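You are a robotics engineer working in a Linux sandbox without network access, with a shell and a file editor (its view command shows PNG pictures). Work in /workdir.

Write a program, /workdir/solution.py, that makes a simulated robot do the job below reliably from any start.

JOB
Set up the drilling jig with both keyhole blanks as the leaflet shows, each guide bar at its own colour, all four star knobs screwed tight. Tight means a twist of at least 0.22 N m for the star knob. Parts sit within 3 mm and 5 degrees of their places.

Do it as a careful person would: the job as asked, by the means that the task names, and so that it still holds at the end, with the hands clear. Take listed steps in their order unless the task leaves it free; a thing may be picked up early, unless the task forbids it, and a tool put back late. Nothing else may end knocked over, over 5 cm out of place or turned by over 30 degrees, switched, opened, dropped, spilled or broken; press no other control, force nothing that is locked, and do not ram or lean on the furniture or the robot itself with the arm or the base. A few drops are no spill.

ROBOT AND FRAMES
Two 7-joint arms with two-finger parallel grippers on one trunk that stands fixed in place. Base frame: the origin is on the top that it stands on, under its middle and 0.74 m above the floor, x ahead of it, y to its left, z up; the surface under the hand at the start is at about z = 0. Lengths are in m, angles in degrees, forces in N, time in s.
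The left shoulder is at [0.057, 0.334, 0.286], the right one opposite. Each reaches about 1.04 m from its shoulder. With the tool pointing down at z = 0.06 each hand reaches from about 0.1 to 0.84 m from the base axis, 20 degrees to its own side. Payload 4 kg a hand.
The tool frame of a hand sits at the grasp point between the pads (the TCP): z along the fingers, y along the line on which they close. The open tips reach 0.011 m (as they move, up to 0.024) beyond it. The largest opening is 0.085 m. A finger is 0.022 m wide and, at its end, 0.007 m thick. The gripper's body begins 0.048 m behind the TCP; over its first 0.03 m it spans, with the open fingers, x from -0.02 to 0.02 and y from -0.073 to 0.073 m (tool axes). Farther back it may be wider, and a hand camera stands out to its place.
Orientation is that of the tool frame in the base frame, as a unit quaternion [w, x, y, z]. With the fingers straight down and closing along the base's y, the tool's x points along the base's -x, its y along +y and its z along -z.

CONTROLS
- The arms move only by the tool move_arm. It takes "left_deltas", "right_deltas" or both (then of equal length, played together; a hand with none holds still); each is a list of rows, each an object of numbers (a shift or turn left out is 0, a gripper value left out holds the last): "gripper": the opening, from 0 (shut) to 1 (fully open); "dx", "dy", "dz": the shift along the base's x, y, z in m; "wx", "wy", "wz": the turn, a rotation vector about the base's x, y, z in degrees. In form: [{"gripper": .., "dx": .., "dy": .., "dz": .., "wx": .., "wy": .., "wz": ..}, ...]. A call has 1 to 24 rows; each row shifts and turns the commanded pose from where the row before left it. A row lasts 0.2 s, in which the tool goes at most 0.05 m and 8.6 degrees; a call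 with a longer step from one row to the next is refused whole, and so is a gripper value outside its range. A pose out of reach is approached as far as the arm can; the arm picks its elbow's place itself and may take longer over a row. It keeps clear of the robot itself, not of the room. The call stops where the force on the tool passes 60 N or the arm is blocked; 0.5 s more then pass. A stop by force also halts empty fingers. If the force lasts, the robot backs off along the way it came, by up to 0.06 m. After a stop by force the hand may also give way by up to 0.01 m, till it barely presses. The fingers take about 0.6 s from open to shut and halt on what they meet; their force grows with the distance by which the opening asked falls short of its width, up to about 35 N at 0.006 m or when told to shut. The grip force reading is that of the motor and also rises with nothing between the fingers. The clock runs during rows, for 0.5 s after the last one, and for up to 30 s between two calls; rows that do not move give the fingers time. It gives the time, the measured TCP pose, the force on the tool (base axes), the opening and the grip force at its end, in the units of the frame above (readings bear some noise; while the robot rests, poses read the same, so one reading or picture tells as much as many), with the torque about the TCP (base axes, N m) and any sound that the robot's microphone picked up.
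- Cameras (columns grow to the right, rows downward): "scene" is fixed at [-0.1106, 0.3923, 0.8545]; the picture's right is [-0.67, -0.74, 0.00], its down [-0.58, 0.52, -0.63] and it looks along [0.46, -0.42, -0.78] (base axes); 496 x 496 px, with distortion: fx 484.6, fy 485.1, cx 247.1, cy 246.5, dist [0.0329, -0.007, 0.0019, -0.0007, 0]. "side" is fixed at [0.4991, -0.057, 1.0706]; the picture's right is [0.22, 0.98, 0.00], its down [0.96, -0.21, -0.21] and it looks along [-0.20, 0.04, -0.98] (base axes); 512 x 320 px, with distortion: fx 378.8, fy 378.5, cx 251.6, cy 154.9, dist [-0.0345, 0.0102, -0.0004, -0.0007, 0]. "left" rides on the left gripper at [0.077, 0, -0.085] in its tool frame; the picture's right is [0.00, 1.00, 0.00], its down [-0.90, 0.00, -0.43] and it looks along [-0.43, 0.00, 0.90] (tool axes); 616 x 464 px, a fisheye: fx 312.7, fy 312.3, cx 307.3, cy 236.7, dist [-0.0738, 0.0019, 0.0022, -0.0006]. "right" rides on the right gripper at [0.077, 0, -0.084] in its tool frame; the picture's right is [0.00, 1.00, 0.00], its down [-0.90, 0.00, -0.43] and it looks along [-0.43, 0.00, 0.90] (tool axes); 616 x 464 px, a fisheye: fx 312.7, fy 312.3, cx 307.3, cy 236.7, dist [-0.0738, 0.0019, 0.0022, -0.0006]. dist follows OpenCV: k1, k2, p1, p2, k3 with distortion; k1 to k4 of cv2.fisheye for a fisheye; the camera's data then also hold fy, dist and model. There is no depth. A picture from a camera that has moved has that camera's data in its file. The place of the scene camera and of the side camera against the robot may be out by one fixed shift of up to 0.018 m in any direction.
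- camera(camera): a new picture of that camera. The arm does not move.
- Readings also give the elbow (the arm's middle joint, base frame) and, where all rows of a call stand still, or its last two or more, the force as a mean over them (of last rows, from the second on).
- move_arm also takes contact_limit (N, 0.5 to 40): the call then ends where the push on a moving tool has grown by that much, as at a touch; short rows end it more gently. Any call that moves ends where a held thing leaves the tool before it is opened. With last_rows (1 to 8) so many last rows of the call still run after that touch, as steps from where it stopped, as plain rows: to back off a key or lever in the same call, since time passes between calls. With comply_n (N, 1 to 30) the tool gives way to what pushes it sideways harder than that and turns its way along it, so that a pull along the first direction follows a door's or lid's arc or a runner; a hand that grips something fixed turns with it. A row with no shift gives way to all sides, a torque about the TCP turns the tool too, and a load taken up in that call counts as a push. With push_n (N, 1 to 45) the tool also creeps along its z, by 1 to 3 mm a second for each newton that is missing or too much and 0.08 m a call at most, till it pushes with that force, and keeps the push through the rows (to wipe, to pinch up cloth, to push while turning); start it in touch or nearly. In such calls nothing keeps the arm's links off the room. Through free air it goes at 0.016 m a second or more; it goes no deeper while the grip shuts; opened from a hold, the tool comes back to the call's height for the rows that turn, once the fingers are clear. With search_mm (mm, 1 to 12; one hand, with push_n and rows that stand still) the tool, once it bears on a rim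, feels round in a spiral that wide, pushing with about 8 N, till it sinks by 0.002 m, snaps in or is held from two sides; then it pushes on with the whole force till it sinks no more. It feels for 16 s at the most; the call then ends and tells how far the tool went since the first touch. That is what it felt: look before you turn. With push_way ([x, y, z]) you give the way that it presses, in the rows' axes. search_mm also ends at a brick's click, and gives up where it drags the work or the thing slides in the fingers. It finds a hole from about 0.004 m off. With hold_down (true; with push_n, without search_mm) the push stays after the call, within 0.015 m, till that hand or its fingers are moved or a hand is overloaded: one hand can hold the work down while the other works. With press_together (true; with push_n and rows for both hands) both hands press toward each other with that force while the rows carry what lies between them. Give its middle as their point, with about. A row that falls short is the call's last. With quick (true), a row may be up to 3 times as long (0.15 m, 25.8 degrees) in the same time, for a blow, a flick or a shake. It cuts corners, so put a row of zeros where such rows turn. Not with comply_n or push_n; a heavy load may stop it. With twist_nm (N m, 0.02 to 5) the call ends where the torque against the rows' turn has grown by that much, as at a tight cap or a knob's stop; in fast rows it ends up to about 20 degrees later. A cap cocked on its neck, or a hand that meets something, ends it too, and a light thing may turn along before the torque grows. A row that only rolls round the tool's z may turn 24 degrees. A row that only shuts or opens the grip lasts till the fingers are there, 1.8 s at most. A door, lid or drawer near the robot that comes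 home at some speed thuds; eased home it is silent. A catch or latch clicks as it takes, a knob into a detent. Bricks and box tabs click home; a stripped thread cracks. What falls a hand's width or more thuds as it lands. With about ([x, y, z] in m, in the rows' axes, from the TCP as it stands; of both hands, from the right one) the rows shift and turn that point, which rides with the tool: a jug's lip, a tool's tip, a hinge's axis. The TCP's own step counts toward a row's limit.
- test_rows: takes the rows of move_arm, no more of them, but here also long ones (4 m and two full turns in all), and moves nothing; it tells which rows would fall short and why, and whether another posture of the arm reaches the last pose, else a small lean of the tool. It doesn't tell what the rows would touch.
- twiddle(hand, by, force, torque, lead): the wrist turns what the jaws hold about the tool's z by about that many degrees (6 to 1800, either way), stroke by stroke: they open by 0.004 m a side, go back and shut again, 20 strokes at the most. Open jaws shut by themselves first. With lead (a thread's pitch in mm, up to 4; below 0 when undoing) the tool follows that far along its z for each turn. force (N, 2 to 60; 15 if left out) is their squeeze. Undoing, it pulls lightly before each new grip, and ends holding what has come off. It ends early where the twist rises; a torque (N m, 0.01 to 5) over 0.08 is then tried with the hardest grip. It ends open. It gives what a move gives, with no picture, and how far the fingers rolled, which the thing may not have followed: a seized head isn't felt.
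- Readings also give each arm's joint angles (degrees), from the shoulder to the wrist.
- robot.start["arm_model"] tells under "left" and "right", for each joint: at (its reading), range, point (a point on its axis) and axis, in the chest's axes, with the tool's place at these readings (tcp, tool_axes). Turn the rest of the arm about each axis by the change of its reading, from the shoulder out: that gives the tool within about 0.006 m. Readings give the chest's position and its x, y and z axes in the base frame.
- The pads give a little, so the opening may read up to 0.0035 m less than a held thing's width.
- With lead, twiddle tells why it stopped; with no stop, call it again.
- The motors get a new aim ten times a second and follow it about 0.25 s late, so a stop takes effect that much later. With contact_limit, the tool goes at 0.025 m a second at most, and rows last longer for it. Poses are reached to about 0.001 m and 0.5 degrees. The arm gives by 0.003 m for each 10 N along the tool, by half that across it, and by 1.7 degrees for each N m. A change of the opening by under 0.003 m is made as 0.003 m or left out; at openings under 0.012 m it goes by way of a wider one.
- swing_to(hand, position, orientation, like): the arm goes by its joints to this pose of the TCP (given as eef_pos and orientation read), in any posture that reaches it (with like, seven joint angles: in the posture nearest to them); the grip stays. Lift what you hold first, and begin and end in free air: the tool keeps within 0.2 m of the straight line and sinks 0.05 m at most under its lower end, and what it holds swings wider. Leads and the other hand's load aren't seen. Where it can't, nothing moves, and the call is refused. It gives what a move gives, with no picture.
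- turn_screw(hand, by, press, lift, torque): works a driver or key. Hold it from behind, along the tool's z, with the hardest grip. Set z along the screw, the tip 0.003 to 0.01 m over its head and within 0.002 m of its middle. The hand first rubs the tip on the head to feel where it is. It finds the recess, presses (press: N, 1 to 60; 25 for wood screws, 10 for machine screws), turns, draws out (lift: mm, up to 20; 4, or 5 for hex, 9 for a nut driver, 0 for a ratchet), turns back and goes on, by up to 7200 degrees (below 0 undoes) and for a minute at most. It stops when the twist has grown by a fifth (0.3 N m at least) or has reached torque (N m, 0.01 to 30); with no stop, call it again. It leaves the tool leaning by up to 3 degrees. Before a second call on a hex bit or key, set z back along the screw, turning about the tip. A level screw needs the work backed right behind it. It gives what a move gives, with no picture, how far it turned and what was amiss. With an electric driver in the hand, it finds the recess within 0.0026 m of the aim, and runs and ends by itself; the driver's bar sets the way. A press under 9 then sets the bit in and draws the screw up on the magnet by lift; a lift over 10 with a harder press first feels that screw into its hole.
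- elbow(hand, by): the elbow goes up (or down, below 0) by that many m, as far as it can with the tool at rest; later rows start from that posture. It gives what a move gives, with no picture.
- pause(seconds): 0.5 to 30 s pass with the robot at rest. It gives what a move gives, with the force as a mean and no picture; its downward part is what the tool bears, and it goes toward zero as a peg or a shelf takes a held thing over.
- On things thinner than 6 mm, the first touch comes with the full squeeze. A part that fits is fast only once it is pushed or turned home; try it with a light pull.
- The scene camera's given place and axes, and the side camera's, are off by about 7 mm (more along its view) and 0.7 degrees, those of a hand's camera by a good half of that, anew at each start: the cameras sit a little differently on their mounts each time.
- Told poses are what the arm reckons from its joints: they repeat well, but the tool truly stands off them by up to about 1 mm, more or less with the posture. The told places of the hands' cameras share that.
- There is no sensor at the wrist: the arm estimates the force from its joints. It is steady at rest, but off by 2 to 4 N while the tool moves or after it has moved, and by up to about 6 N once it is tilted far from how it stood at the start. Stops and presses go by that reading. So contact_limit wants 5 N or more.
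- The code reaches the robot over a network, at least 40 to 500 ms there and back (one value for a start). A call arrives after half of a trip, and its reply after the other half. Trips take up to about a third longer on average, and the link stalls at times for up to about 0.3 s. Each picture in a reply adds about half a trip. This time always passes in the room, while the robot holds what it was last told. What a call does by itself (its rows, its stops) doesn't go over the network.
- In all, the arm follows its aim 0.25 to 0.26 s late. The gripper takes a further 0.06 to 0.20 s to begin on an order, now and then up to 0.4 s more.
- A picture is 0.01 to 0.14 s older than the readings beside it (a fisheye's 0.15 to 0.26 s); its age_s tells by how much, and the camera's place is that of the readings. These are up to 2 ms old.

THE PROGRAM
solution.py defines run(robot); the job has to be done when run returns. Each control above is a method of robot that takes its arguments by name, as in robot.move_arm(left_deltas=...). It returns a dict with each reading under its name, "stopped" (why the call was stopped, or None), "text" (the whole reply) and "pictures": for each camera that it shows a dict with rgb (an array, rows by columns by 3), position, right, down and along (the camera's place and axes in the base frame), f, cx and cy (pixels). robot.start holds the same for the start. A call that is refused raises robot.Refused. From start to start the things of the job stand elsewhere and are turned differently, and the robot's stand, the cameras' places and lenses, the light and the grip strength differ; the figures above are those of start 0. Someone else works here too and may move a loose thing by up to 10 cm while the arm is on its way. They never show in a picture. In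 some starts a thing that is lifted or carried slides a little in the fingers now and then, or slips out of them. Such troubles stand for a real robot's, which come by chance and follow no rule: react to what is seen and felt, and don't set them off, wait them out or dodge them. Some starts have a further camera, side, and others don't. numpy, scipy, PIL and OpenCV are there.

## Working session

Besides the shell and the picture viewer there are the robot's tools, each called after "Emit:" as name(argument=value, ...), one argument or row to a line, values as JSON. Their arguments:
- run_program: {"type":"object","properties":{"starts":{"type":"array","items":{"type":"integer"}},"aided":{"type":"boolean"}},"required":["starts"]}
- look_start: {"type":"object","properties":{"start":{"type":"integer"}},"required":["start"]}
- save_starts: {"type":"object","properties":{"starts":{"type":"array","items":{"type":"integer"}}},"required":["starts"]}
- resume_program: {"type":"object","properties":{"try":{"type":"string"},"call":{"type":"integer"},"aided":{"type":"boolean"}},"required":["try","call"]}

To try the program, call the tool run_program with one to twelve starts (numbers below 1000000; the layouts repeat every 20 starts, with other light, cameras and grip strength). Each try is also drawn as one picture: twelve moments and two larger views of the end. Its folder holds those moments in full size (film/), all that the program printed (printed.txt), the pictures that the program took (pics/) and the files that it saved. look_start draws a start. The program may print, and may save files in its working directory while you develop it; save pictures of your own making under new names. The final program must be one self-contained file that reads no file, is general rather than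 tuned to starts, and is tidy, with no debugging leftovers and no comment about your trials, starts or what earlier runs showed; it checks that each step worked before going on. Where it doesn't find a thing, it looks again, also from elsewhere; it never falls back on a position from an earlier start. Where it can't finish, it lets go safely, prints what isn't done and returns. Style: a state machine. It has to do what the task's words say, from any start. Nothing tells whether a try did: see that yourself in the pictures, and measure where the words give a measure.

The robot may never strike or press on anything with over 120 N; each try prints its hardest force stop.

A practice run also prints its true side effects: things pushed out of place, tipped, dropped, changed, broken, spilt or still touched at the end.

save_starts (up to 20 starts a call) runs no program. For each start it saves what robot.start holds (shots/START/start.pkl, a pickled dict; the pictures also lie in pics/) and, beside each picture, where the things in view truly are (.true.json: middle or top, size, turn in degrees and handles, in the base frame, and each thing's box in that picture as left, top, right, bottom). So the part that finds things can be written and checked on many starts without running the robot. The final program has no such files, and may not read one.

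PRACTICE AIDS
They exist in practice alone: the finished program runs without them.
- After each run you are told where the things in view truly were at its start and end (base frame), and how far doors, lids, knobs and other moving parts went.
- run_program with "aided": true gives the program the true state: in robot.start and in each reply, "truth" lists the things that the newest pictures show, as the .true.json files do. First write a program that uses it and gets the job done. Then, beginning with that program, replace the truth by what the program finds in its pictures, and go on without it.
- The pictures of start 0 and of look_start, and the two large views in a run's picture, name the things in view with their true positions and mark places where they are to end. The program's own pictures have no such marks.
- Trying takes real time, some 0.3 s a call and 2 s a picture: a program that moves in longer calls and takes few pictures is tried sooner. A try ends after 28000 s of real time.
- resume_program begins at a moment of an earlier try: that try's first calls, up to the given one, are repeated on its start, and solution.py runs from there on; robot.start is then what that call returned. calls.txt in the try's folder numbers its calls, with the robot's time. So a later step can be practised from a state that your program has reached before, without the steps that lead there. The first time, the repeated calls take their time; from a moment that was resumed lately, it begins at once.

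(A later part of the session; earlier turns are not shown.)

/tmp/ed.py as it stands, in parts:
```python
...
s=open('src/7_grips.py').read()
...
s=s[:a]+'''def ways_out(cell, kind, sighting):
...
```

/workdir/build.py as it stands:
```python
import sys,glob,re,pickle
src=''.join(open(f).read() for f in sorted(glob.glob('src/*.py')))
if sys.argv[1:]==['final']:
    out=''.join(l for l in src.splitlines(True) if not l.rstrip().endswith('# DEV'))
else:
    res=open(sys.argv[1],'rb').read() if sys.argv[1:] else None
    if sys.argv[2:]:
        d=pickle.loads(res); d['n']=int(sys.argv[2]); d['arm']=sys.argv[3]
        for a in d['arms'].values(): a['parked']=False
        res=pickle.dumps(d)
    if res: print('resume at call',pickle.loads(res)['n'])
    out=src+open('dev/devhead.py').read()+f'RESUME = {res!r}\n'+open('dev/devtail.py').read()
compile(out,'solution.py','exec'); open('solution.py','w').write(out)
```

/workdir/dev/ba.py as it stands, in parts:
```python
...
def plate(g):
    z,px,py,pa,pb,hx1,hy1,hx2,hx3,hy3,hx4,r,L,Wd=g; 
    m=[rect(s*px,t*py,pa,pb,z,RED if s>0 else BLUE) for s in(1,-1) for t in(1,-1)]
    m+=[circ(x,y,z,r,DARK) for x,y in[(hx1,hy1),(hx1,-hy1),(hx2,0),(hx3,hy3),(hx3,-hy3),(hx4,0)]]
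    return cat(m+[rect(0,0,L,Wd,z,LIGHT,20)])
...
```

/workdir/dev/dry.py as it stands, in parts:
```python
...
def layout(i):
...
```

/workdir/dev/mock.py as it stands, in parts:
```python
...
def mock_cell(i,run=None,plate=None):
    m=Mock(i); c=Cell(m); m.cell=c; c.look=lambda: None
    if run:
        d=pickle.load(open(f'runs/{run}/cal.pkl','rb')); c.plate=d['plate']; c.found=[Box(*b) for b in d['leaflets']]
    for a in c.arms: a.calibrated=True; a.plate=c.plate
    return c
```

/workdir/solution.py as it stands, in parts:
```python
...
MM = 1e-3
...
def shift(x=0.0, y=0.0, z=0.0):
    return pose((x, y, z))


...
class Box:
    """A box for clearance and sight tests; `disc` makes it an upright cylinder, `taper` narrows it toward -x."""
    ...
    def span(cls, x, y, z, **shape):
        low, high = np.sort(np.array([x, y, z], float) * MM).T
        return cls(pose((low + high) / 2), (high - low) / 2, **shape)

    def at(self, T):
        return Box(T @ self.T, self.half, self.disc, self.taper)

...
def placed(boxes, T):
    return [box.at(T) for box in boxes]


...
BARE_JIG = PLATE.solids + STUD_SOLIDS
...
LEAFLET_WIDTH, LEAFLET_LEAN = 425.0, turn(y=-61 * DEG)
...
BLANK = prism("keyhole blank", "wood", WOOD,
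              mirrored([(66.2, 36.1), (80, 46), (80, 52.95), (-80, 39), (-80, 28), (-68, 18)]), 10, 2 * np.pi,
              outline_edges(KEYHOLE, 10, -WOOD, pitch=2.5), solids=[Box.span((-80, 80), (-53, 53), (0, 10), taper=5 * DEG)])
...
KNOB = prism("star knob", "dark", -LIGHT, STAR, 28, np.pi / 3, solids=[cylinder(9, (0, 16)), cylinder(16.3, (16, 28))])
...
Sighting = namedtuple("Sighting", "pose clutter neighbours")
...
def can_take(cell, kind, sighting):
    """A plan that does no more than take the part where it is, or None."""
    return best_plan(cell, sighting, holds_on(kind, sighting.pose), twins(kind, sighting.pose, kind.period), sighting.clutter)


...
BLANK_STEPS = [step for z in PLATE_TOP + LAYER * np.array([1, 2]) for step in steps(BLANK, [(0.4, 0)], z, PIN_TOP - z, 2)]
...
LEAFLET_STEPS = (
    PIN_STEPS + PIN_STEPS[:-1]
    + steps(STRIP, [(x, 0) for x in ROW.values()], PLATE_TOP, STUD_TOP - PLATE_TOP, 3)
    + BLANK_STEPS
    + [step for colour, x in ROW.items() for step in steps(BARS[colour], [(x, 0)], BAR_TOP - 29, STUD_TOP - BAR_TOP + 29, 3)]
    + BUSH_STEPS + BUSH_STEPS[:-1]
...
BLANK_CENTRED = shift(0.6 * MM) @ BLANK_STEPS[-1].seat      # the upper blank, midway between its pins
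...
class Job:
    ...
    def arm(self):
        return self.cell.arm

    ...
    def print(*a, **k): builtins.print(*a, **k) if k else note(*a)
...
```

```bash
cd /workdir; grep -v "  plate" runs/051_start199/notes.txt | cut -c1-120
```

```text
== aim (0, 0)
   blank [1.6 -2.6 -0.6][0.0 0.0 -0.0] 0.93 137 by left
   gripped left 36.0 off [0.1 0.6 -0.2][-0.4 -0.1 -0.1] grip [-4.2 27.5 27.2][0.0 -0.0 5.0]
   sliding [-1.6 2.6 0.0] rest [-1.6 2.6 0.0] F [ 1.7 -1.3  0.3]
   sliding [-1.6 2.6 0.0] rest [-1.6 2.6 0.0] F [ 1.7 -2.1  0. ]
   sliding [-1.6 2.6 0.0] rest [-1.5 2.1 0.0] F [ 2.4 -4.6  0.3]
   sliding [-1.6 2.6 0.0] rest [-1.3 1.7 0.0] F [ 1.6 -4.1  0.1]
   sliding [-1.6 2.6 0.0] rest [-0.8 1.0 0.0] F [ 1.7 -6.1 -0.6]
   sliding [-1.6 2.6 0.0] rest [-0.7 0.8 0.0] F [ 2.2 -6.9 -0.7]
   sliding [-1.6 2.6 0.0] rest [0.2 -0.2 0.0] F [ 2.4 -5.8 -1. ]
   blank [0.1 0.0 -0.6][-0.0 -0.0 0.4] 0.90 137 by left
  T {'name': 'keyhole blank', 'centre': [0.316, -0.012, 0.033], 'yaw': -90.0, 'tilt': 0, 'foot_top_z': [0.028, 0.038]}
  T {'name': 'keyhole blank', 'centre': [0.315, -0.01, 0.042], 'yaw': -90.0, 'tilt': 0, 'foot_top_z': [0.038, 0.047]}
== aim (-1.8, 0.5)
   blank [1.9 -0.4 -0.6][-0.0 -0.0 0.4] 0.88 137 by left
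   gripped left 36.0 off [-0.5 0.5 -0.2][0.0 0.2 0.0] grip [-4.2 -27.5 27.2][-0.0 -0.0 -5.0]
   sliding [-1.9 0.5 0.0] rest [-1.9 0.5 0.0] F [ 0.8 -3.4  0.2]
   sliding [-1.9 0.5 0.0] rest [-1.8 0.5 0.0] F [ 3.  -4.1  0.1]
   sliding [-1.9 0.5 0.0] rest [-1.6 0.4 0.0] F [ 3.4 -4.1  0.1]
   sliding [-1.9 0.5 0.0] rest [-0.6 0.2 0.0] F [ 4.4 -3.2 -0.3]
   sliding [-1.9 0.5 0.0] rest [0.0 -0.2 0.0] F [ 4.9 -3.6 -0.2]
   blank [0.4 -0.0 -0.5][-0.0 -0.0 -0.3] 0.90 137 by left
  T {'name': 'keyhole blank', 'centre': [0.316, -0.012, 0.033], 'yaw': -90.0, 'tilt': 0, 'foot_top_z': [0.028, 0.038]}
  T {'name': 'keyhole blank', 'centre': [0.314, -0.009, 0.042], 'yaw': -90.0, 'tilt': 0, 'foot_top_z': [0.038, 0.047]}
== aim (1.2, 1.5)
   blank [-2.6 -1.1 -0.9][0.0 -0.0 -0.3] 0.91 137 by left
   gripped left 36.0 off [-0.5 0.1 0.1][0.2 -0.1 0.1] grip [-4.2 -27.5 27.2][-0.0 -0.0 -5.0]
   sliding [2.6 1.1 0.0] rest [2.6 1.1 0.0] F [ 0.8 -4.   0. ]
   sliding [2.6 1.1 0.0] rest [2.6 1.1 0.0] F [ 0.7 -4.   0.2]
   sliding [2.6 1.1 0.0] rest [1.9 0.7 -0.0] F [-0.5 -4.5  0.8]
   sliding [2.6 1.1 0.0] rest [1.3 0.5 -0.0] F [ 1.2 -3.8 -0.1]
   sliding [2.6 1.1 0.0] rest [1.3 0.5 -0.0] F [-0.9 -4.7  0.1]
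   sliding [2.6 1.1 0.0] rest [1.0 0.4 -0.0] F [-2.  -4.   0.6]
   sliding [2.6 1.1 0.0] rest [0.3 -0.1 -0.0] F [-1.9 -4.8  0.2]
   blank [0.0 -0.7 -0.4][-0.0 0.0 -0.6] 0.88 137 by left
  T {'name': 'keyhole blank', 'centre': [0.316, -0.012, 0.033], 'yaw': -90.0, 'tilt': 0, 'foot_top_z': [0.028, 0.038]}
  T {'name': 'keyhole blank', 'centre': [0.316, -0.009, 0.042], 'yaw': -91.0, 'tilt': 0, 'foot_top_z': [0.038, 0.047]}
== aim (0, 0)
   blank [1.0 0.9 -0.7][0.0 -0.0 -0.6] 0.88 137 by left
  T {'name': 'keyhole blank', 'centre': [0.316, -0.012, 0.033], 'yaw': -90.0, 'tilt': 0, 'foot_top_z': [0.028, 0.038]}
  T {'name': 'keyhole blank', 'centre': [0.316, -0.009, 0.042], 'yaw': -91.0, 'tilt': 0, 'foot_top_z': [0.038, 0.047]}
```

```bash
cd /workdir && python3 build.py final && awk 'length>130' solution.py; grep -n "DEV\|note(\|checkpoint" solution.py; python3 -c "import solution" && cp solution.py dev/final_v52.py && rm -rf dev/src_v52 && cp -r src dev/src_v52; diff dev/final_v48.py solution.py
```

```text
1008a1009,1017
>     def slide(self, way):
>         """Take something a short, level way against friction: the arm gives, so its aim has to run ahead of the hand."""
>         goal = self.T[:3, 3] + way
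>         for _ in range(12):
>             rest = (goal - self.T[:3, 3]) * [1, 1, 0]
>             if rest @ unit(way) < 0.4 * MM:
>                 break
>             self.move(shift(*0.8 * MM * unit(rest)) @ self.aim, free=False)
> 
1562a1572,1573
> BLANK_STEPS = [step for z in PLATE_TOP + LAYER * np.array([1, 2]) for step in steps(BLANK, [(0.4, 0)], z, PIN_TOP - z, 2)]
> KNOB_STEPS = steps(KNOB, STUDS, BAR_TOP, STUD_TOP - BAR_TOP, 9)
1567c1578
<     + [step for z in PLATE_TOP + LAYER * np.array([1, 2]) for step in steps(BLANK, [(0.4, 0)], z, PIN_TOP - z, 2)]
---
>     + BLANK_STEPS
1570c1581
<     + steps(KNOB, STUDS, BAR_TOP, STUD_TOP - BAR_TOP, 9) + BUSH_STEPS)
---
>     + KNOB_STEPS + BUSH_STEPS)
1576a1588
> BLANK_CENTRED = shift(0.6 * MM) @ BLANK_STEPS[-1].seat      # the upper blank, midway between its pins
1581c1593
< MOST_SETBACKS, MOST_PRESSES = 14, 9     # for one part
---
> MOST_SETBACKS, MOST_PRESSES, MOST_NUDGES = 14, 9, 6     # for one part
1609a1622,1623
>     TRUE_UP = auto()
>     NUDGE = auto()
1636c1650,1651
<         self.setbacks = self.presses = self.surveys = 0
---
>         self.may_clamp = False  # the upper blank has been seen to, so the knobs may go on
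>         self.setbacks = self.presses = self.nudges = self.surveys = 0
1751c1766,1769
<         return State.CHECK if self.unchecked else State.FIND
---
>         return self.take_up_step()
> 
>     def take_up_step(self):
>         return State.CHECK if self.unchecked else State.TRUE_UP if self.step.kind is KNOB and not self.may_clamp else State.FIND
1920,1921d1937
<         in_the_way = placed(cell.jig[1:], arm.plate) + placed(self.load(), arm.T)
<         plate = picture.fit(PLATE.edges, arm.plate, PLATE_PLAY, (4, 3, 2), in_the_way)
1934,1935c1950
<         seen = plate.pose if plate.score > 0.8 else arm.plate
<         self.home = planar(*seen[:2, 3], heading(seen)) @ seat @ inverse(self.held)
---
>         self.home = self.plate_in(picture, placed(self.load(), arm.T)) @ seat @ inverse(self.held)
1937a1953,1958
>     def plate_in(self, picture, in_the_way):
>         """The plate's pose as a picture by the working hand shows it."""
>         plate = self.arm.plate
>         fit = picture.fit(PLATE.edges, plate, PLATE_PLAY, (4, 3, 2), placed(self.cell.jig[1:], plate) + in_the_way)
>         return planar(*fit.pose[:2, 3], heading(fit.pose)) if fit.score > 0.8 else plate
> 
2087a2109,2146
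>     def true_up(self):
>         """Work on the guide bars drags the upper blank about between its pins: measure it before a knob clamps it."""
>         cell, self.nudges = self.cell, self.nudges + 1
>         if self.nudges > MOST_NUDGES:
>             print("The upper keyhole blank may not be quite in its place.")
>             self.may_clamp = True
>             return State.FIND
>         picture = cell.view(cell.plate[:3, 3], 0.24)
>         plate = self.plate_in(picture, [])
>         covers = [box for box in cell.jig if box.T[2, 3] + box.half[2] > (BAR_TOP - 1) * MM]
>         fit = measure(BLANK, picture, plate @ BLANK_CENTRED, 4 * MM, placed(covers, plate))
>         if fit.score < 0.65:
>             raise Setback("the upper keyhole blank can't be made out")
>         self.sighting = Sighting(cell.plate @ inverse(plate) @ fit.pose, None, [])
>         self.may_clamp = apart(fit.pose, plate @ BLANK_CENTRED) < 1.4 * MM
>         return State.FIND if self.may_clamp else State.NUDGE
> 
>     def nudge(self):
>         """Take the upper blank between the guide bars, and slide it back to the middle."""
>         cell, done = self.cell, self.done
>         self.book([step for step in done if step is not BLANK_STEPS[-1]])
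>         plan = can_take(cell, BLANK, self.sighting)
>         self.book(done)
>         if plan is None:
>             raise Setback("no hand can take the upper keyhole blank")
>         _, arm, grip, T, _ = self.plan_made = plan
>         tool = arm.plate @ inverse(cell.plate) @ T @ grip.tool
>         cell.travel(arm, HOVER @ tool, opening=grip.width + 2 * grip.gap)
>         if arm.move(tool, 5 * MM, contact_limit=7) and (arm.T - tool)[2, 3] > 2 * MM:
>             raise Setback("the fingers met something")
>         arm.grip(0.0)
>         if not self.holding():
>             raise Setback("the fingers didn't close on the upper keyhole blank")
>         arm.slide((cell.plate @ BLANK_CENTRED - T)[:3, 3] * [1, 1, 0])
>         self.release()
>         arm.rise(0.05)
>         return State.TRUE_UP
> 
2128c2187
<         return State.CHECK if self.unchecked else State.FIND if self.surveys else State.CALIBRATE
---
>         return self.take_up_step() if self.surveys else State.CALIBRATE
```

```bash
cd /workdir && cat > dev/t95.py <<'EOF'
import sys;sys.path.insert(0,'dev')
from dry import *
for i in range(20):
    c=mock_cell(i); plate,parts=layout(i); c.plate=plate; c.arm=c.arms[0]
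    for a in c.arms: a.plate=plate
    c.leaflets=[Box.span((0,335),e,(-150,0)).at(plate@shift(x)@LEAFLET_LEAN) for x,e in ((0.226,(-250,220)),)]
    done=[s for s in {id(s):s for s in LEAFLET_STEPS}.values() if s.kind is not KNOB and s is not BLANK_STEPS[-1]]
    c.jig=BARE_JIG+[b for s in done for b in placed(s.kind.solids,s.seat)]
    ps=[can_take(c,BLANK,Sighting(plate@shift(x*MM,y*MM,-0.7*MM)@BLANK_CENTRED,None,[])) for x,y in ((2,-2.5),(-2,1))]
    print(i,[p and (p.arm.name,round(p.cost,1)) for p in ps],flush=True)
EOF
timeout 170 python3 dev/t95.py; cmp solution.py dev/final_v52.py
```

```text
0 [('left', np.float64(1.2)), ('left', np.float64(1.2))]
1 [('left', np.float64(1.2)), ('left', np.float64(1.2))]
2 [('left', np.float64(1.5)), ('left', np.float64(1.5))]
3 [('left', np.float64(1.5)), ('left', np.float64(1.5))]
4 [('left', np.float64(1.3)), ('left', np.float64(1.3))]
5 [('left', np.float64(1.5)), ('left', np.float64(1.5))]
6 [('right', np.float64(2.9)), ('right', np.float64(2.9))]
7 [('left', np.float64(1.2)), ('left', np.float64(1.2))]
8 [('left', np.float64(3.2)), ('left', np.float64(3.3))]
9 [('left', np.float64(1.3)), ('left', np.float64(1.3))]
10 [('left', np.float64(1.5)), ('left', np.float64(1.5))]
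11 [('left', np.float64(1.3)), ('left', np.float64(1.3))]
12 [('left', np.float64(1.2)), ('left', np.float64(1.2))]
13 [('left', np.float64(1.1)), ('left', np.float64(1.1))]
14 [('left', np.float64(1.5)), ('left', np.float64(1.5))]
15 [('left', np.float64(1.3)), ('left', np.float64(1.3))]
16 [('left', np.float64(1.5)), ('left', np.float64(1.5))]
17 [('left', np.float64(1.1)), ('left', np.float64(1.1))]
18 [('left', np.float64(1.2)), ('left', np.float64(1.2))]
19 [('left', np.float64(1.2)), ('left', np.float64(1.2))]
```

Emit:
run_program(
  starts=[202,206,207,209,210,214,215,217,219,203,208,212],
)

```text
start 202: the program ran to its end; ended at 1990 s after 715 calls; force stops 0; side effects: none; picture: runs/052_start202/film.png
truly, at the start (base frame, m): locating pin middle [0.462, 0.211, 0.028], turned -90.0 degrees; locating pin middle [0.462, 0.175, 0.028], turned -90.0 degrees; locating pin middle [0.462, 0.139, 0.028], turned -90.0 degrees; locating pin middle [0.498, 0.211, 0.028], turned -90.0 degrees; locating pin middle [0.498, 0.175, 0.028], turned -90.0 degrees; locating pin middle [0.498, 0.139, 0.028], turned -90.0 degrees; backing strip middle [0.242, -0.192, 0.005], turned 78.0 degrees; keyhole blank middle [0.3, 0.283, 0.023], turned -90.0 degrees; blue guide bar middle [0.326, -0.197, 0.014], turned -78.0 degrees; drill bush middle [0.261, -0.055, 0.011], turned -104.0 degrees; drill bush middle [0.371, -0.036, 0.011], turned -130.0 degrees; backing strip middle [0.075, -0.17, 0.005], turned 132.0 degrees; keyhole blank middle [0.3, 0.407, 0.023], turned 90.0 degrees; red guide bar middle [0.399, -0.158, 0.014], turned -84.0 degrees; drill bush middle [0.171, -0.04, 0.011], turned 67.0 degrees; drill bush middle [0.436, 0.333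, 0.011], turned -113.0 degrees
truly, at the end (base frame, m): locating pin middle [0.244, 0.045, 0.028], turned -90.0 degrees; locating pin middle [0.242, 0.09, 0.028], turned -120.0 degrees; locating pin middle [0.386, 0.09, 0.028], turned -105.0 degrees; locating pin middle [0.386, 0.147, 0.028], turned -30.0 degrees; locating pin middle [0.386, 0.032, 0.028], turned -120.0 degrees; locating pin middle [0.244, 0.135, 0.028], turned -121.0 degrees; backing strip middle [0.361, 0.09, 0.023], turned 90.0 degrees; keyhole blank middle [0.315, 0.09, 0.033], turned -90.0 degrees; blue guide bar middle [0.267, 0.091, 0.042], turned -90.0 degrees; drill bush middle [0.362, 0.135, 0.058], turned -75.0 degrees; drill bush middle [0.266, 0.128, 0.058], turned -132.0 degrees; backing strip middle [0.267, 0.089, 0.023], turned -90.0 degrees; keyhole blank middle [0.315, 0.09, 0.042], turned -90.0 degrees; red guide bar middle [0.361, 0.091, 0.042], turned -90.0 degrees; drill bush middle [0.362, 0.045, 0.058], turned 89.0 degrees; drill bush middle [0.267, 0.053, 0.059], turned -160.0 degrees
TIGHTEN: the knob doesn't go down its thread

start 206: the program ran to its end; ended at 2612 s after 924 calls; force stops 0; side effects: none; picture: runs/052_start206/film.png
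truly, at the start (base frame, m): locating pin middle [0.405, 0.105, 0.028], turned -135.0 degrees; locating pin middle [0.38, 0.08, 0.028], turned -135.0 degrees; locating pin middle [0.354, 0.054, 0.028], turned -135.0 degrees; locating pin middle [0.431, 0.08, 0.028], turned -135.0 degrees; locating pin middle [0.405, 0.054, 0.028], turned -135.0 degrees; locating pin middle [0.38, 0.029, 0.028], turned -135.0 degrees; backing strip middle [-0.052, 0.198, 0.005], turned -164.0 degrees; keyhole blank middle [0.342, 0.271, 0.023], turned -135.0 degrees; blue guide bar middle [0.052, -0.094, 0.014], turned -137.0 degrees; drill bush middle [0.387, 0.161, 0.011], turned -12.0 degrees; drill bush middle [0.181, -0.165, 0.011], turned 158.0 degrees; backing strip middle [-0.014, 0.098, 0.005], turned -137.0 degrees; keyhole blank middle [0.429, 0.359, 0.023], turned 45.0 degrees; red guide bar middle [0.11, -0.115, 0.014], turned -142.0 degrees; drill bush middle [0.496, 0.119, 0.011], turned -71.0 degrees; drill bush middle [0.351, 0.018, 0.011], turned 153.0 degrees
truly, at the end (base frame, m): locating pin middle [0.164, 0.176, 0.028], turned -107.0 degrees; locating pin middle [0.134, 0.142, 0.028], turned -138.0 degrees; locating pin middle [0.198, 0.206, 0.028], turned -107.0 degrees; locating pin middle [0.307, 0.114, 0.028], turned -150.0 degrees; locating pin middle [0.265, 0.074, 0.028], turned -150.0 degrees; locating pin middle [0.225, 0.033, 0.028], turned -174.0 degrees; backing strip middle [0.182, 0.157, 0.023], turned 45.0 degrees; keyhole blank middle [0.216, 0.125, 0.033], turned -136.0 degrees; blue guide bar middle [0.182, 0.157, 0.042], turned -135.0 degrees; drill bush middle [0.281, 0.122, 0.058], turned -5.0 degrees; drill bush middle [0.156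, 0.131, 0.058], turned -157.0 degrees; backing strip middle [0.248, 0.092, 0.023], turned -135.0 degrees; keyhole blank middle [0.216, 0.124, 0.042], turned -136.0 degrees; red guide bar middle [0.248, 0.09, 0.042], turned -135.0 degrees; drill bush middle [0.208, 0.183, 0.058], turned -45.0 degrees; drill bush middle [0.216, 0.058, 0.058], turned 179.0 degrees
LINE_UP: the locating pin has left the fingers
PICK: the star knob isn't where it was
looking from elsewhere: the hand fell short

start 207: the program ran to its end; ended at 2891 s after 1040 calls; force stops 0; side effects: none; picture: runs/052_start207/film.png
truly, at the start (base frame, m): locating pin middle [0.462, 0.011, 0.028], turned -90.0 degrees; locating pin middle [0.462, -0.025, 0.028], turned -90.0 degrees; locating pin middle [0.462, -0.061, 0.028], turned -90.0 degrees; locating pin middle [0.498, 0.011, 0.028], turned -90.0 degrees; locating pin middle [0.498, -0.025, 0.028], turned -90.0 degrees; locating pin middle [0.498, -0.061, 0.028], turned -90.0 degrees; backing strip middle [0.071, -0.231, 0.005], turned -179.0 degrees; keyhole blank middle [0.3, 0.083, 0.023], turned -90.0 degrees; blue guide bar middle [0.333, -0.345, 0.014], turned -91.0 degrees; drill bush middle [0.409, 0.054, 0.011], turned -124.0 degrees; drill bush middle [0.379, -0.462, 0.011], turned -28.0 degrees; backing strip middle [0.238, -0.384, 0.005], turned -72.0 degrees; keyhole blank middle [0.3, 0.207, 0.023], turned 90.0 degrees; red guide bar middle [0.391, -0.331, 0.014], turned -90.0 degrees; drill bush middle [0.514, -0.252, 0.008], turned -1.0 degrees; drill bush middle [0.177, -0.089, 0.011], turned 72.0 degrees
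truly, at the end (base frame, m): locating pin middle [0.242, -0.11, 0.028], turned -75.0 degrees; locating pin middle [0.244, -0.065, 0.028], turned -75.0 degrees; locating pin middle [0.386, -0.053, 0.028], turned -90.0 degrees; locating pin middle [0.386, -0.11, 0.028], turned -91.0 degrees; locating pin middle [0.244, -0.154, 0.028], turned -120.0 degrees; locating pin middle [0.386, -0.167, 0.028], turned -90.0 degrees; backing strip middle [0.268, -0.11, 0.023], turned 90.0 degrees; keyhole blank middle [0.315, -0.11, 0.033], turned -90.0 degrees; blue guide bar middle [0.268, -0.11, 0.042], turned -90.0 degrees; drill bush middle [0.362, -0.156, 0.058], turned -139.0 degrees; drill bush middle [0.268, -0.147, 0.058], turned 40.0 degrees; backing strip middle [0.361, -0.11, 0.023], turned -90.0 degrees; keyhole blank middle [0.314, -0.11, 0.042], turned -90.0 degrees; red guide bar middle [0.361, -0.111, 0.042], turned -90.0 degrees; drill bush middle [0.267, -0.073, 0.058], turned -59.0 degrees; drill bush middle [0.362, -0.066, 0.058], turned 90.0 degrees
LINE_UP: stopped on the way: stopped (right hand): the held thing left the tool; the commanded pose is now the measured one
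SET_DOWN: stopped on the way: stopped (right hand): the held thing left the tool; the commanded pose is now the measured one
PICK: the star knob isn't where it was

start 209: the program ran to its end; ended at 2093 s after 718 calls; force stops 0; side effects: none; picture: runs/052_start209/film.png
truly, at the start (base frame, m): locating pin middle [0.462, 0.111, 0.028], turned -90.0 degrees; locating pin middle [0.462, 0.075, 0.028], turned -90.0 degrees; locating pin middle [0.462, 0.039, 0.028], turned -90.0 degrees; locating pin middle [0.498, 0.111, 0.028], turned -90.0 degrees; locating pin middle [0.498, 0.075, 0.028], turned -90.0 degrees; locating pin middle [0.498, 0.039, 0.028], turned -90.0 degrees; backing strip middle [0.112, -0.199, 0.005], turned -167.0 degrees; keyhole blank middle [0.3, 0.183, 0.023], turned -90.0 degrees; blue guide bar middle [0.335, -0.337, 0.014], turned 93.0 degrees; drill bush middle [0.181, 0.014, 0.011], turned -47.0 degrees; drill bush middle [0.428, -0.382, 0.011], turned 135.0 degrees; backing strip middle [0.26, -0.268, 0.005], turned -100.0 degrees; keyhole blank middle [0.3, 0.307, 0.023], turned 90.0 degrees; red guide bar middle [0.385, -0.274, 0.014], turned -90.0 degrees; drill bush middle [0.432, -0.068, 0.011], turned -91.0 degrees; drill bush middle [0.2, -0.03, 0.011], turned 50.0 degrees
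truly, at the end (base frame, m): locating pin middle [0.244, -0.055, 0.028], turned -105.0 degrees; locating pin middle [0.242, -0.01, 0.028], turned -63.0 degrees; locating pin middle [0.244, 0.034, 0.028], turned -75.0 degrees; locating pin middle [0.386, 0.047, 0.028], turned -120.0 degrees; locating pin middle [0.386, -0.01, 0.028], turned -91.0 degrees; locating pin middle [0.386, -0.067, 0.028], turned -76.0 degrees; backing strip middle [0.361, -0.01, 0.023], turned -90.0 degrees; keyhole blank middle [0.315, -0.009, 0.033], turned -90.0 degrees; blue guide bar middle [0.266, -0.011, 0.042], turned 90.0 degrees; drill bush middle [0.361, -0.054, 0.058], turned -71.0 degrees; drill bush middle [0.267, -0.047, 0.058], turned -165.0 degrees; backing strip middle [0.268, -0.011, 0.023], turned -90.0 degrees; keyhole blank middle [0.316, -0.009, 0.042], turned -90.0 degrees; red guide bar middle [0.361, -0.009, 0.042], turned -90.0 degrees; drill bush middle [0.361, 0.037, 0.058], turned -80.0 degrees; drill bush middle [0.266, 0.027, 0.058], turned 43.0 degrees
TIGHTEN: the knob doesn't go down its thread

start 210: the program ran to its end; ended at 2280 s after 816 calls; force stops 0; side effects: none; picture: runs/052_start210/film.png
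truly, at the start (base frame, m): locating pin middle [0.462, 0.211, 0.028], turned -90.0 degrees; locating pin middle [0.462, 0.175, 0.028], turned -90.0 degrees; locating pin middle [0.462, 0.139, 0.028], turned -90.0 degrees; locating pin middle [0.498, 0.211, 0.028], turned -90.0 degrees; locating pin middle [0.498, 0.175, 0.028], turned -90.0 degrees; locating pin middle [0.498, 0.139, 0.028], turned -90.0 degrees; backing strip middle [0.066, -0.148, 0.005], turned -128.0 degrees; keyhole blank middle [0.3, 0.283, 0.023], turned -90.0 degrees; blue guide bar middle [0.342, -0.15, 0.014], turned -90.0 degrees; drill bush middle [0.409, -0.321, 0.011], turned 175.0 degrees; drill bush middle [0.189, 0.16, 0.011], turned -145.0 degrees; backing strip middle [0.243, -0.173, 0.005], turned -65.0 degrees; keyhole blank middle [0.3, 0.407, 0.023], turned 90.0 degrees; red guide bar middle [0.398, -0.186, 0.014], turned -80.0 degrees; drill bush middle [0.333, -0.028, 0.011], turned -146.0 degrees; drill bush middle [0.427, 0.194, 0.011], turned 173.0 degrees
truly, at the end (base frame, m): locating pin middle [0.244, 0.045, 0.028], turned -135.0 degrees; locating pin middle [0.242, 0.09, 0.028], turned -116.0 degrees; locating pin middle [0.386, 0.033, 0.028], turned -105.0 degrees; locating pin middle [0.386, 0.148, 0.028], turned -30.0 degrees; locating pin middle [0.386, 0.09, 0.028], turned -105.0 degrees; locating pin middle [0.244, 0.135, 0.028], turned -119.0 degrees; backing strip middle [0.268, 0.089, 0.023], turned -90.0 degrees; keyhole blank middle [0.315, 0.09, 0.033], turned -90.0 degrees; blue guide bar middle [0.267, 0.09, 0.042], turned -90.0 degrees; drill bush middle [0.267, 0.053, 0.058], turned -127.0 degrees; drill bush middle [0.267, 0.126, 0.058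], turned -152.0 degrees; backing strip middle [0.361, 0.09, 0.023], turned -90.0 degrees; keyhole blank middle [0.314, 0.09, 0.042], turned -90.0 degrees; red guide bar middle [0.362, 0.09, 0.042], turned -90.0 degrees; drill bush middle [0.362, 0.136, 0.058], turned -120.0 degrees; drill bush middle [0.362, 0.045, 0.058], turned 156.0 degrees
SEAT: the locating pin has left the fingers
START_THREAD: the thread hasn't caught
LINE_UP: stopped on the way: stopped (left hand): the held thing left the tool; the commanded pose is now the measured one

start 214: the program ran to its end; ended at 2167 s after 821 calls; force stops 0; side effects: none; picture: runs/052_start214/film.png
truly, at the start (base frame, m): locating pin middle [0.462, 0.211, 0.028], turned -90.0 degrees; locating pin middle [0.462, 0.175, 0.028], turned -90.0 degrees; locating pin middle [0.462, 0.139, 0.028], turned -90.0 degrees; locating pin middle [0.498, 0.211, 0.028], turned -90.0 degrees; locating pin middle [0.498, 0.175, 0.028], turned -90.0 degrees; locating pin middle [0.498, 0.139, 0.028], turned -90.0 degrees; backing strip middle [0.141, -0.192, 0.005], turned 34.0 degrees; keyhole blank middle [0.3, 0.283, 0.023], turned -90.0 degrees; blue guide bar middle [0.342, -0.15, 0.014], turned -90.0 degrees; drill bush middle [0.137, 0.056, 0.011], turned -47.0 degrees; drill bush middle [0.342, -0.029, 0.011], turned -146.0 degrees; backing strip middle [0.269, -0.172, 0.005], turned -93.0 degrees; keyhole blank middle [0.3, 0.407, 0.023], turned 90.0 degrees; red guide bar middle [0.399, -0.157, 0.014], turned -83.0 degrees; drill bush middle [0.424, 0.268, 0.011], turned 17.0 degrees; drill bush middle [0.276, 0.229, 0.008], turned 3.0 degrees
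truly, at the end (base frame, m): locating pin middle [0.386, 0.033, 0.028], turned -119.0 degrees; locating pin middle [0.386, 0.09, 0.028], turned -105.0 degrees; locating pin middle [0.386, 0.147, 0.028], turned -28.0 degrees; locating pin middle [0.244, 0.134, 0.028], turned -119.0 degrees; locating pin middle [0.244, 0.046, 0.028], turned -119.0 degrees; locating pin middle [0.241, 0.09, 0.028], turned -119.0 degrees; backing strip middle [0.267, 0.09, 0.023], turned 90.0 degrees; keyhole blank middle [0.315, 0.09, 0.033], turned -90.0 degrees; blue guide bar middle [0.267, 0.089, 0.042], turned -90.0 degrees; drill bush middle [0.362, 0.043, 0.058], turned -14.0 degrees; drill bush middle [0.267, 0.127, 0.058], turned -132.0 degrees; backing strip middle [0.361, 0.09, 0.023], turned -90.0 degrees; keyhole blank middle [0.315, 0.09, 0.042], turned -90.0 degrees; red guide bar middle [0.362, 0.089, 0.042], turned -90.0 degrees; drill bush middle [0.268, 0.052, 0.058], turned -19.0 degrees; drill bush middle [0.362, 0.134, 0.058], turned 101.0 degrees
PICK: the drill bush isn't where it was
TIGHTEN: the knob doesn't go down its thread
TIGHTEN: the knob doesn't go down its thread

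start 215: the program ran to its end; ended at 2863 s after 953 calls; force stops 0; side effects: none; picture: runs/052_start215/film.png
truly, at the start (base frame, m): locating pin middle [0.462, 0.111, 0.028], turned -90.0 degrees; locating pin middle [0.462, 0.075, 0.028], turned -90.0 degrees; locating pin middle [0.462, 0.039, 0.028], turned -90.0 degrees; locating pin middle [0.498, 0.111, 0.028], turned -90.0 degrees; locating pin middle [0.498, 0.075, 0.028], turned -90.0 degrees; locating pin middle [0.498, 0.039, 0.028], turned -90.0 degrees; backing strip middle [0.179, -0.268, 0.005], turned 82.0 degrees; keyhole blank middle [0.3, 0.183, 0.023], turned -90.0 degrees; blue guide bar middle [0.337, -0.268, 0.014], turned -96.0 degrees; drill bush middle [0.165, 0.086, 0.011], turned -65.0 degrees; drill bush middle [0.416, -0.177, 0.011], turned -55.0 degrees; backing strip middle [0.272, -0.239, 0.005], turned -97.0 degrees; keyhole blank middle [0.3, 0.307, 0.023], turned 90.0 degrees; red guide bar middle [0.394, -0.308, 0.014], turned 91.0 degrees; drill bush middle [0.493, -0.002, 0.011], turned 111.0 degrees; drill bush middle [0.465, -0.349, 0.011], turned 176.0 degrees
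truly, at the end (base frame, m): locating pin middle [0.242, -0.01, 0.028], turned -74.0 degrees; locating pin middle [0.244, -0.055, 0.028], turned -90.0 degrees; locating pin middle [0.244, 0.035, 0.028], turned -74.0 degrees; locating pin middle [0.386, 0.047, 0.028], turned -120.0 degrees; locating pin middle [0.386, -0.01, 0.028], turned -91.0 degrees; locating pin middle [0.386, -0.067, 0.028], turned -81.0 degrees; backing strip middle [0.266, -0.01, 0.023], turned 90.0 degrees; keyhole blank middle [0.315, -0.009, 0.033], turned -91.0 degrees; blue guide bar middle [0.266, -0.011, 0.042], turned -90.0 degrees; drill bush middle [0.361, -0.056, 0.058], turned -100.0 degrees; drill bush middle [0.267, 0.027, 0.058], turned -13.0 degrees; backing strip middle [0.361, -0.011, 0.023], turned -90.0 degrees; keyhole blank middle [0.316, -0.01, 0.042], turned -90.0 degrees; red guide bar middle [0.36, -0.011, 0.042], turned 90.0 degrees; drill bush middle [0.361, 0.034, 0.058], turned 107.0 degrees; drill bush middle [0.266, -0.048, 0.058], turned -123.0 degrees
LINE_UP: stopped on the way: stopped in row 3 (right hand): the held thing left the tool; the commanded pose is now the measured one
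LINE_UP: stopped on the way: stopped (right hand): the held thing left the tool; the commanded pose is now the measured one
SET_DOWN: the hand fell short
START_THREAD: the thread hasn't caught
START_THREAD: the thread hasn't caught

start 217: the program ran to its end; ended at 1919 s after 681 calls; force stops 0; side effects: none; picture: runs/052_start217/film.png
truly, at the start (base frame, m): locating pin middle [0.462, 0.111, 0.028], turned -90.0 degrees; locating pin middle [0.462, 0.075, 0.028], turned -90.0 degrees; locating pin middle [0.462, 0.039, 0.028], turned -90.0 degrees; locating pin middle [0.498, 0.111, 0.028], turned -90.0 degrees; locating pin middle [0.498, 0.075, 0.028], turned -90.0 degrees; locating pin middle [0.498, 0.039, 0.028], turned -90.0 degrees; backing strip middle [0.22, -0.25, 0.005], turned -90.0 degrees; keyhole blank middle [0.3, 0.183, 0.023], turned -90.0 degrees; blue guide bar middle [0.315, -0.278, 0.014], turned -107.0 degrees; drill bush middle [0.368, 0.11, 0.011], turned -97.0 degrees; drill bush middle [0.497, -0.273, 0.011], turned -103.0 degrees; backing strip middle [0.067, -0.167, 0.005], turned 52.0 degrees; keyhole blank middle [0.3, 0.307, 0.023], turned 90.0 degrees; red guide bar middle [0.418, -0.29, 0.014], turned -68.0 degrees; drill bush middle [0.178, -0.156, 0.011], turned 169.0 degrees; drill bush middle [0.465, -0.016, 0.011], turned -28.0 degrees
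truly, at the end (base frame, m): locating pin middle [0.244, -0.055, 0.028], turned -90.0 degrees; locating pin middle [0.386, -0.067, 0.028], turned -75.0 degrees; locating pin middle [0.386, 0.047, 0.028], turned -120.0 degrees; locating pin middle [0.386, -0.01, 0.028], turned -90.0 degrees; locating pin middle [0.243, -0.01, 0.028], turned -75.0 degrees; backing strip middle [0.362, -0.011, 0.023], turned -90.0 degrees; keyhole blank middle [0.315, -0.009, 0.033], turned -90.0 degrees; blue guide bar middle [0.267, -0.01, 0.042], turned -90.0 degrees; drill bush middle [0.267, 0.026, 0.058], turned -123.0 degrees; drill bush middle [0.267, -0.047, 0.058], turned -59.0 degrees; backing strip middle [0.268, -0.01, 0.023], turned 90.0 degrees; keyhole blank middle [0.316, -0.009, 0.042], turned -90.0 degrees; red guide bar middle [0.361, -0.01, 0.042], turned -90.0 degrees; drill bush middle [0.36, 0.036, 0.058], turned -151.0 degrees; drill bush middle [0.361, -0.055, 0.058], turned -33.0 degrees; star knob middle [0.361, 0.072, 0.071], turned 177.0 degrees

start 219: the program ran to its end; ended at 2132 s after 727 calls; force stops 0; side effects: none; picture: runs/052_start219/film.png
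truly, at the start (base frame, m): locating pin middle [0.462, 0.111, 0.028], turned -90.0 degrees; locating pin middle [0.462, 0.075, 0.028], turned -90.0 degrees; locating pin middle [0.462, 0.039, 0.028], turned -90.0 degrees; locating pin middle [0.498, 0.111, 0.028], turned -90.0 degrees; locating pin middle [0.498, 0.075, 0.028], turned -90.0 degrees; locating pin middle [0.498, 0.039, 0.028], turned -90.0 degrees; backing strip middle [0.062, -0.168, 0.005], turned -47.0 degrees; keyhole blank middle [0.3, 0.183, 0.023], turned -90.0 degrees; blue guide bar middle [0.339, -0.281, 0.014], turned -89.0 degrees; drill bush middle [0.515, -0.205, 0.011], turned -23.0 degrees; drill bush middle [0.258, -0.233, 0.011], turned -10.0 degrees; backing strip middle [0.184, -0.169, 0.005], turned -88.0 degrees; keyhole blank middle [0.3, 0.307, 0.023], turned 90.0 degrees; red guide bar middle [0.39, -0.284, 0.014], turned -86.0 degrees; drill bush middle [0.474, 0.174, 0.011], turned -56.0 degrees; drill bush middle [0.182, 0.003, 0.011], turned -150.0 degrees
truly, at the end (base frame, m): locating pin middle [0.244, 0.034, 0.028], turned -75.0 degrees; locating pin middle [0.386, -0.067, 0.028], turned -75.0 degrees; locating pin middle [0.386, -0.01, 0.028], turned -90.0 degrees; locating pin middle [0.386, 0.047, 0.028], turned -120.0 degrees; locating pin middle [0.244, -0.055, 0.028], turned -75.0 degrees; locating pin middle [0.242, -0.01, 0.028], turned -76.0 degrees; backing strip middle [0.267, -0.011, 0.023], turned -90.0 degrees; keyhole blank middle [0.315, -0.011, 0.033], turned -90.0 degrees; blue guide bar middle [0.268, -0.011, 0.042], turned -90.0 degrees; drill bush middle [0.268, 0.026, 0.058], turned -30.0 degrees; drill bush middle [0.362, -0.056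, 0.058], turned 0.0 degrees; backing strip middle [0.361, -0.011, 0.023], turned -90.0 degrees; keyhole blank middle [0.314, -0.01, 0.042], turned -90.0 degrees; red guide bar middle [0.361, -0.011, 0.042], turned -90.0 degrees; drill bush middle [0.268, -0.048, 0.058], turned -104.0 degrees; drill bush middle [0.361, 0.034, 0.058], turned -126.0 degrees
PICK: the star knob isn't where it was

start 203: the program ran to its end; ended at 2247 s after 810 calls; force stops 0; side effects: none; picture: runs/052_start203/film.png
truly, at the start (base frame, m): locating pin middle [0.462, 0.211, 0.028], turned -90.0 degrees; locating pin middle [0.462, 0.175, 0.028], turned -90.0 degrees; locating pin middle [0.462, 0.139, 0.028], turned -90.0 degrees; locating pin middle [0.498, 0.211, 0.028], turned -90.0 degrees; locating pin middle [0.498, 0.175, 0.028], turned -90.0 degrees; locating pin middle [0.498, 0.139, 0.028], turned -90.0 degrees; backing strip middle [0.149, -0.174, 0.005], turned -101.0 degrees; keyhole blank middle [0.3, 0.283, 0.023], turned -90.0 degrees; blue guide bar middle [0.337, -0.148, 0.014], turned -92.0 degrees; drill bush middle [0.439, 0.111, 0.008], turned 91.0 degrees; drill bush middle [0.504, -0.151, 0.011], turned 16.0 degrees; backing strip middle [0.23, -0.176, 0.005], turned -96.0 degrees; keyhole blank middle [0.3, 0.407, 0.023], turned 90.0 degrees; red guide bar middle [0.397, -0.163, 0.014], turned -92.0 degrees; drill bush middle [0.44, -0.055, 0.011], turned -69.0 degrees; drill bush middle [0.439, -0.135, 0.011], turned 101.0 degrees
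truly, at the end (base frame, m): locating pin middle [0.244, 0.045, 0.028], turned -135.0 degrees; locating pin middle [0.244, 0.135, 0.028], turned -119.0 degrees; locating pin middle [0.386, 0.032, 0.028], turned -105.0 degrees; locating pin middle [0.386, 0.147, 0.028], turned -30.0 degrees; locating pin middle [0.386, 0.09, 0.028], turned -104.0 degrees; locating pin middle [0.242, 0.09, 0.028], turned -119.0 degrees; backing strip middle [0.266, 0.09, 0.023], turned -90.0 degrees; keyhole blank middle [0.315, 0.089, 0.033], turned -90.0 degrees; blue guide bar middle [0.266, 0.091, 0.042], turned -90.0 degrees; drill bush middle [0.361, 0.136, 0.058], turned -134.0 degrees; drill bush middle [0.267, 0.053, 0.058], turned 15.0 degrees; backing strip middle [0.362, 0.09, 0.023], turned -90.0 degrees; keyhole blank middle [0.315, 0.09, 0.042], turned -90.0 degrees; red guide bar middle [0.361, 0.091, 0.042], turned -90.0 degrees; drill bush middle [0.267, 0.127, 0.058], turned -74.0 degrees; drill bush middle [0.362, 0.045, 0.058], turned 107.0 degrees
LINE_UP: stopped on the way: stopped in row 1 (left hand): the arm was blocked; the commanded pose is now the measured one
LINE_UP: stopped on the way: stopped in row 3 (left hand): the arm was blocked; the commanded pose is now the measured one

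start 208: the program ran to its end; ended at 2609 s after 801 calls; force stops 0; side effects: none; picture: runs/052_start208/film.png
truly, at the start (base frame, m): locating pin middle [0.462, 0.511, 0.028], turned -90.0 degrees; locating pin middle [0.462, 0.475, 0.028], turned -90.0 degrees; locating pin middle [0.462, 0.439, 0.028], turned -90.0 degrees; locating pin middle [0.498, 0.511, 0.028], turned -90.0 degrees; locating pin middle [0.498, 0.475, 0.028], turned -90.0 degrees; locating pin middle [0.498, 0.439, 0.028], turned -90.0 degrees; backing strip middle [0.086, 0.162, 0.005], turned 66.0 degrees; keyhole blank middle [0.3, 0.583, 0.023], turned -90.0 degrees; blue guide bar middle [0.337, 0.135, 0.014], turned -93.0 degrees; drill bush middle [0.159, 0.32, 0.011], turned 3.0 degrees; drill bush middle [0.179, 0.275, 0.011], turned 31.0 degrees; backing strip middle [0.272, 0.162, 0.005], turned -87.0 degrees; keyhole blank middle [0.3, 0.707, 0.023], turned 90.0 degrees; red guide bar middle [0.385, 0.163, 0.014], turned -93.0 degrees; drill bush middle [0.572, 0.061, 0.011], turned 174.0 degrees; drill bush middle [0.423, 0.372, 0.011], turned -22.0 degrees
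truly, at the end (base frame, m): locating pin middle [0.241, 0.39, 0.028], turned -90.0 degrees; locating pin middle [0.244, 0.345, 0.028], turned -90.0 degrees; locating pin middle [0.385, 0.39, 0.028], turned -91.0 degrees; locating pin middle [0.244, 0.435, 0.028], turned 60.0 degrees; backing strip middle [0.267, 0.39, 0.023], turned 90.0 degrees; keyhole blank middle [0.315, 0.39, 0.033], turned -90.0 degrees; blue guide bar middle [0.267, 0.39, 0.042], turned -90.0 degrees; drill bush middle [0.361, 0.344, 0.058], turned -45.0 degrees; drill bush middle [0.362, 0.435, 0.058], turned 13.0 degrees; backing strip middle [0.362, 0.391, 0.023], turned -90.0 degrees; keyhole blank middle [0.315, 0.391, 0.042], turned -91.0 degrees; red guide bar middle [0.361, 0.39, 0.042], turned -90.0 degrees; drill bush middle [0.268, 0.353, 0.058], turned -135.0 degrees; star knob middle [0.267, 0.308, 0.071], turned -174.0 degrees; star knob middle [0.361, 0.472, 0.071], turned 87.0 degrees; star knob middle [0.267, 0.472, 0.071], turned 25.0 degrees

start 212: the program ran to its end; ended at 2225 s after 742 calls; force stops 0; side effects: none; picture: runs/052_start212/film.png
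truly, at the start (base frame, m): locating pin middle [0.412, 0.061, 0.028], turned -90.0 degrees; locating pin middle [0.412, 0.025, 0.028], turned -90.0 degrees; locating pin middle [0.412, -0.011, 0.028], turned -90.0 degrees; locating pin middle [0.448, 0.061, 0.028], turned -90.0 degrees; locating pin middle [0.448, 0.025, 0.028], turned -90.0 degrees; locating pin middle [0.448, -0.011, 0.028], turned -90.0 degrees; backing strip middle [0.415, -0.331, 0.005], turned -80.0 degrees; keyhole blank middle [0.25, 0.133, 0.023], turned -90.0 degrees; blue guide bar middle [0.293, -0.3, 0.014], turned -87.0 degrees; drill bush middle [0.376, 0.023, 0.011], turned 126.0 degrees; drill bush middle [0.191, -0.268, 0.011], turned 29.0 degrees; backing strip middle [0.097, -0.096, 0.005], turned 97.0 degrees; keyhole blank middle [0.25, 0.257, 0.023], turned 90.0 degrees; red guide bar middle [0.339, -0.301, 0.014], turned -92.0 degrees; drill bush middle [0.383, -0.022, 0.011], turned 60.0 degrees; drill bush middle [0.375, 0.127, 0.011], turned -64.0 degrees
truly, at the end (base frame, m): locating pin middle [0.192, -0.06, 0.028], turned -75.0 degrees; locating pin middle [0.336, -0.117, 0.028], turned -75.0 degrees; locating pin middle [0.336, -0.06, 0.028], turned -90.0 degrees; locating pin middle [0.336, -0.003, 0.028], turned -105.0 degrees; locating pin middle [0.194, -0.015, 0.028], turned -61.0 degrees; locating pin middle [0.194, -0.105, 0.028], turned -75.0 degrees; backing strip middle [0.217, -0.059, 0.023], turned -90.0 degrees; keyhole blank middle [0.265, -0.061, 0.033], turned -90.0 degrees; blue guide bar middle [0.217, -0.06, 0.042], turned -90.0 degrees; drill bush middle [0.312, -0.106, 0.058], turned 113.0 degrees; drill bush middle [0.218, -0.023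, 0.058], turned 47.0 degrees; backing strip middle [0.311, -0.059, 0.023], turned 90.0 degrees; keyhole blank middle [0.265, -0.06, 0.042], turned -90.0 degrees; red guide bar middle [0.312, -0.061, 0.042], turned -90.0 degrees; drill bush middle [0.312, -0.015, 0.058], turned 59.0 degrees; drill bush middle [0.218, -0.097, 0.058], turned -101.0 degrees
TIGHTEN: the knob doesn't get tight
```

```bash
cd /workdir; for s in 203 212; do echo == $s; grep -v "move_arm$\|swing_to$\|pause$\|camera$" runs/052_start$s/calls.txt | head -30; done; for d in runs/052_*; do echo $d $(grep -c twiddle $d/calls.txt); done; ls runs/052_start212/film; python3 -c "
from PIL import Image
import glob
for f in glob.glob('runs/052_start212/film/11*'): print(Image.open(f).size)"
```

```text
== 203
673 1339.0 s twiddle
674 1399.8 s twiddle
675 1453.1 s twiddle
703 1572.6 s twiddle
704 1634.8 s twiddle
705 1690.6 s twiddle
738 1835.1 s twiddle
739 1897.1 s twiddle
740 1951.1 s twiddle
777 2087.3 s twiddle
778 2149.2 s twiddle
779 2202.9 s twiddle
== 212
578 1242.9 s twiddle
579 1305.0 s twiddle
580 1359.5 s twiddle
641 1548.4 s twiddle
642 1609.2 s twiddle
651 1683.6 s twiddle
678 1804.6 s twiddle
679 1866.8 s twiddle
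680 1921.2 s twiddle
712 2058.0 s twiddle
713 2121.4 s twiddle
714 2175.8 s twiddle
runs/052_start202 12
runs/052_start203 12
runs/052_start206 12
runs/052_start207 12
runs/052_start208 12
runs/052_start209 12
runs/052_start210 12
runs/052_start212 12
runs/052_start214 12
runs/052_start215 12
runs/052_start217 12
runs/052_start219 12
00_0s.png
01_63s.png
02_121s.png
03_181s.png
04_277s.png
05_430s.png
06_682s.png
07_896s.png
08_1109s.png
09_1359s.png
10_1720s.png
11_2225s.png
(640, 400)
```

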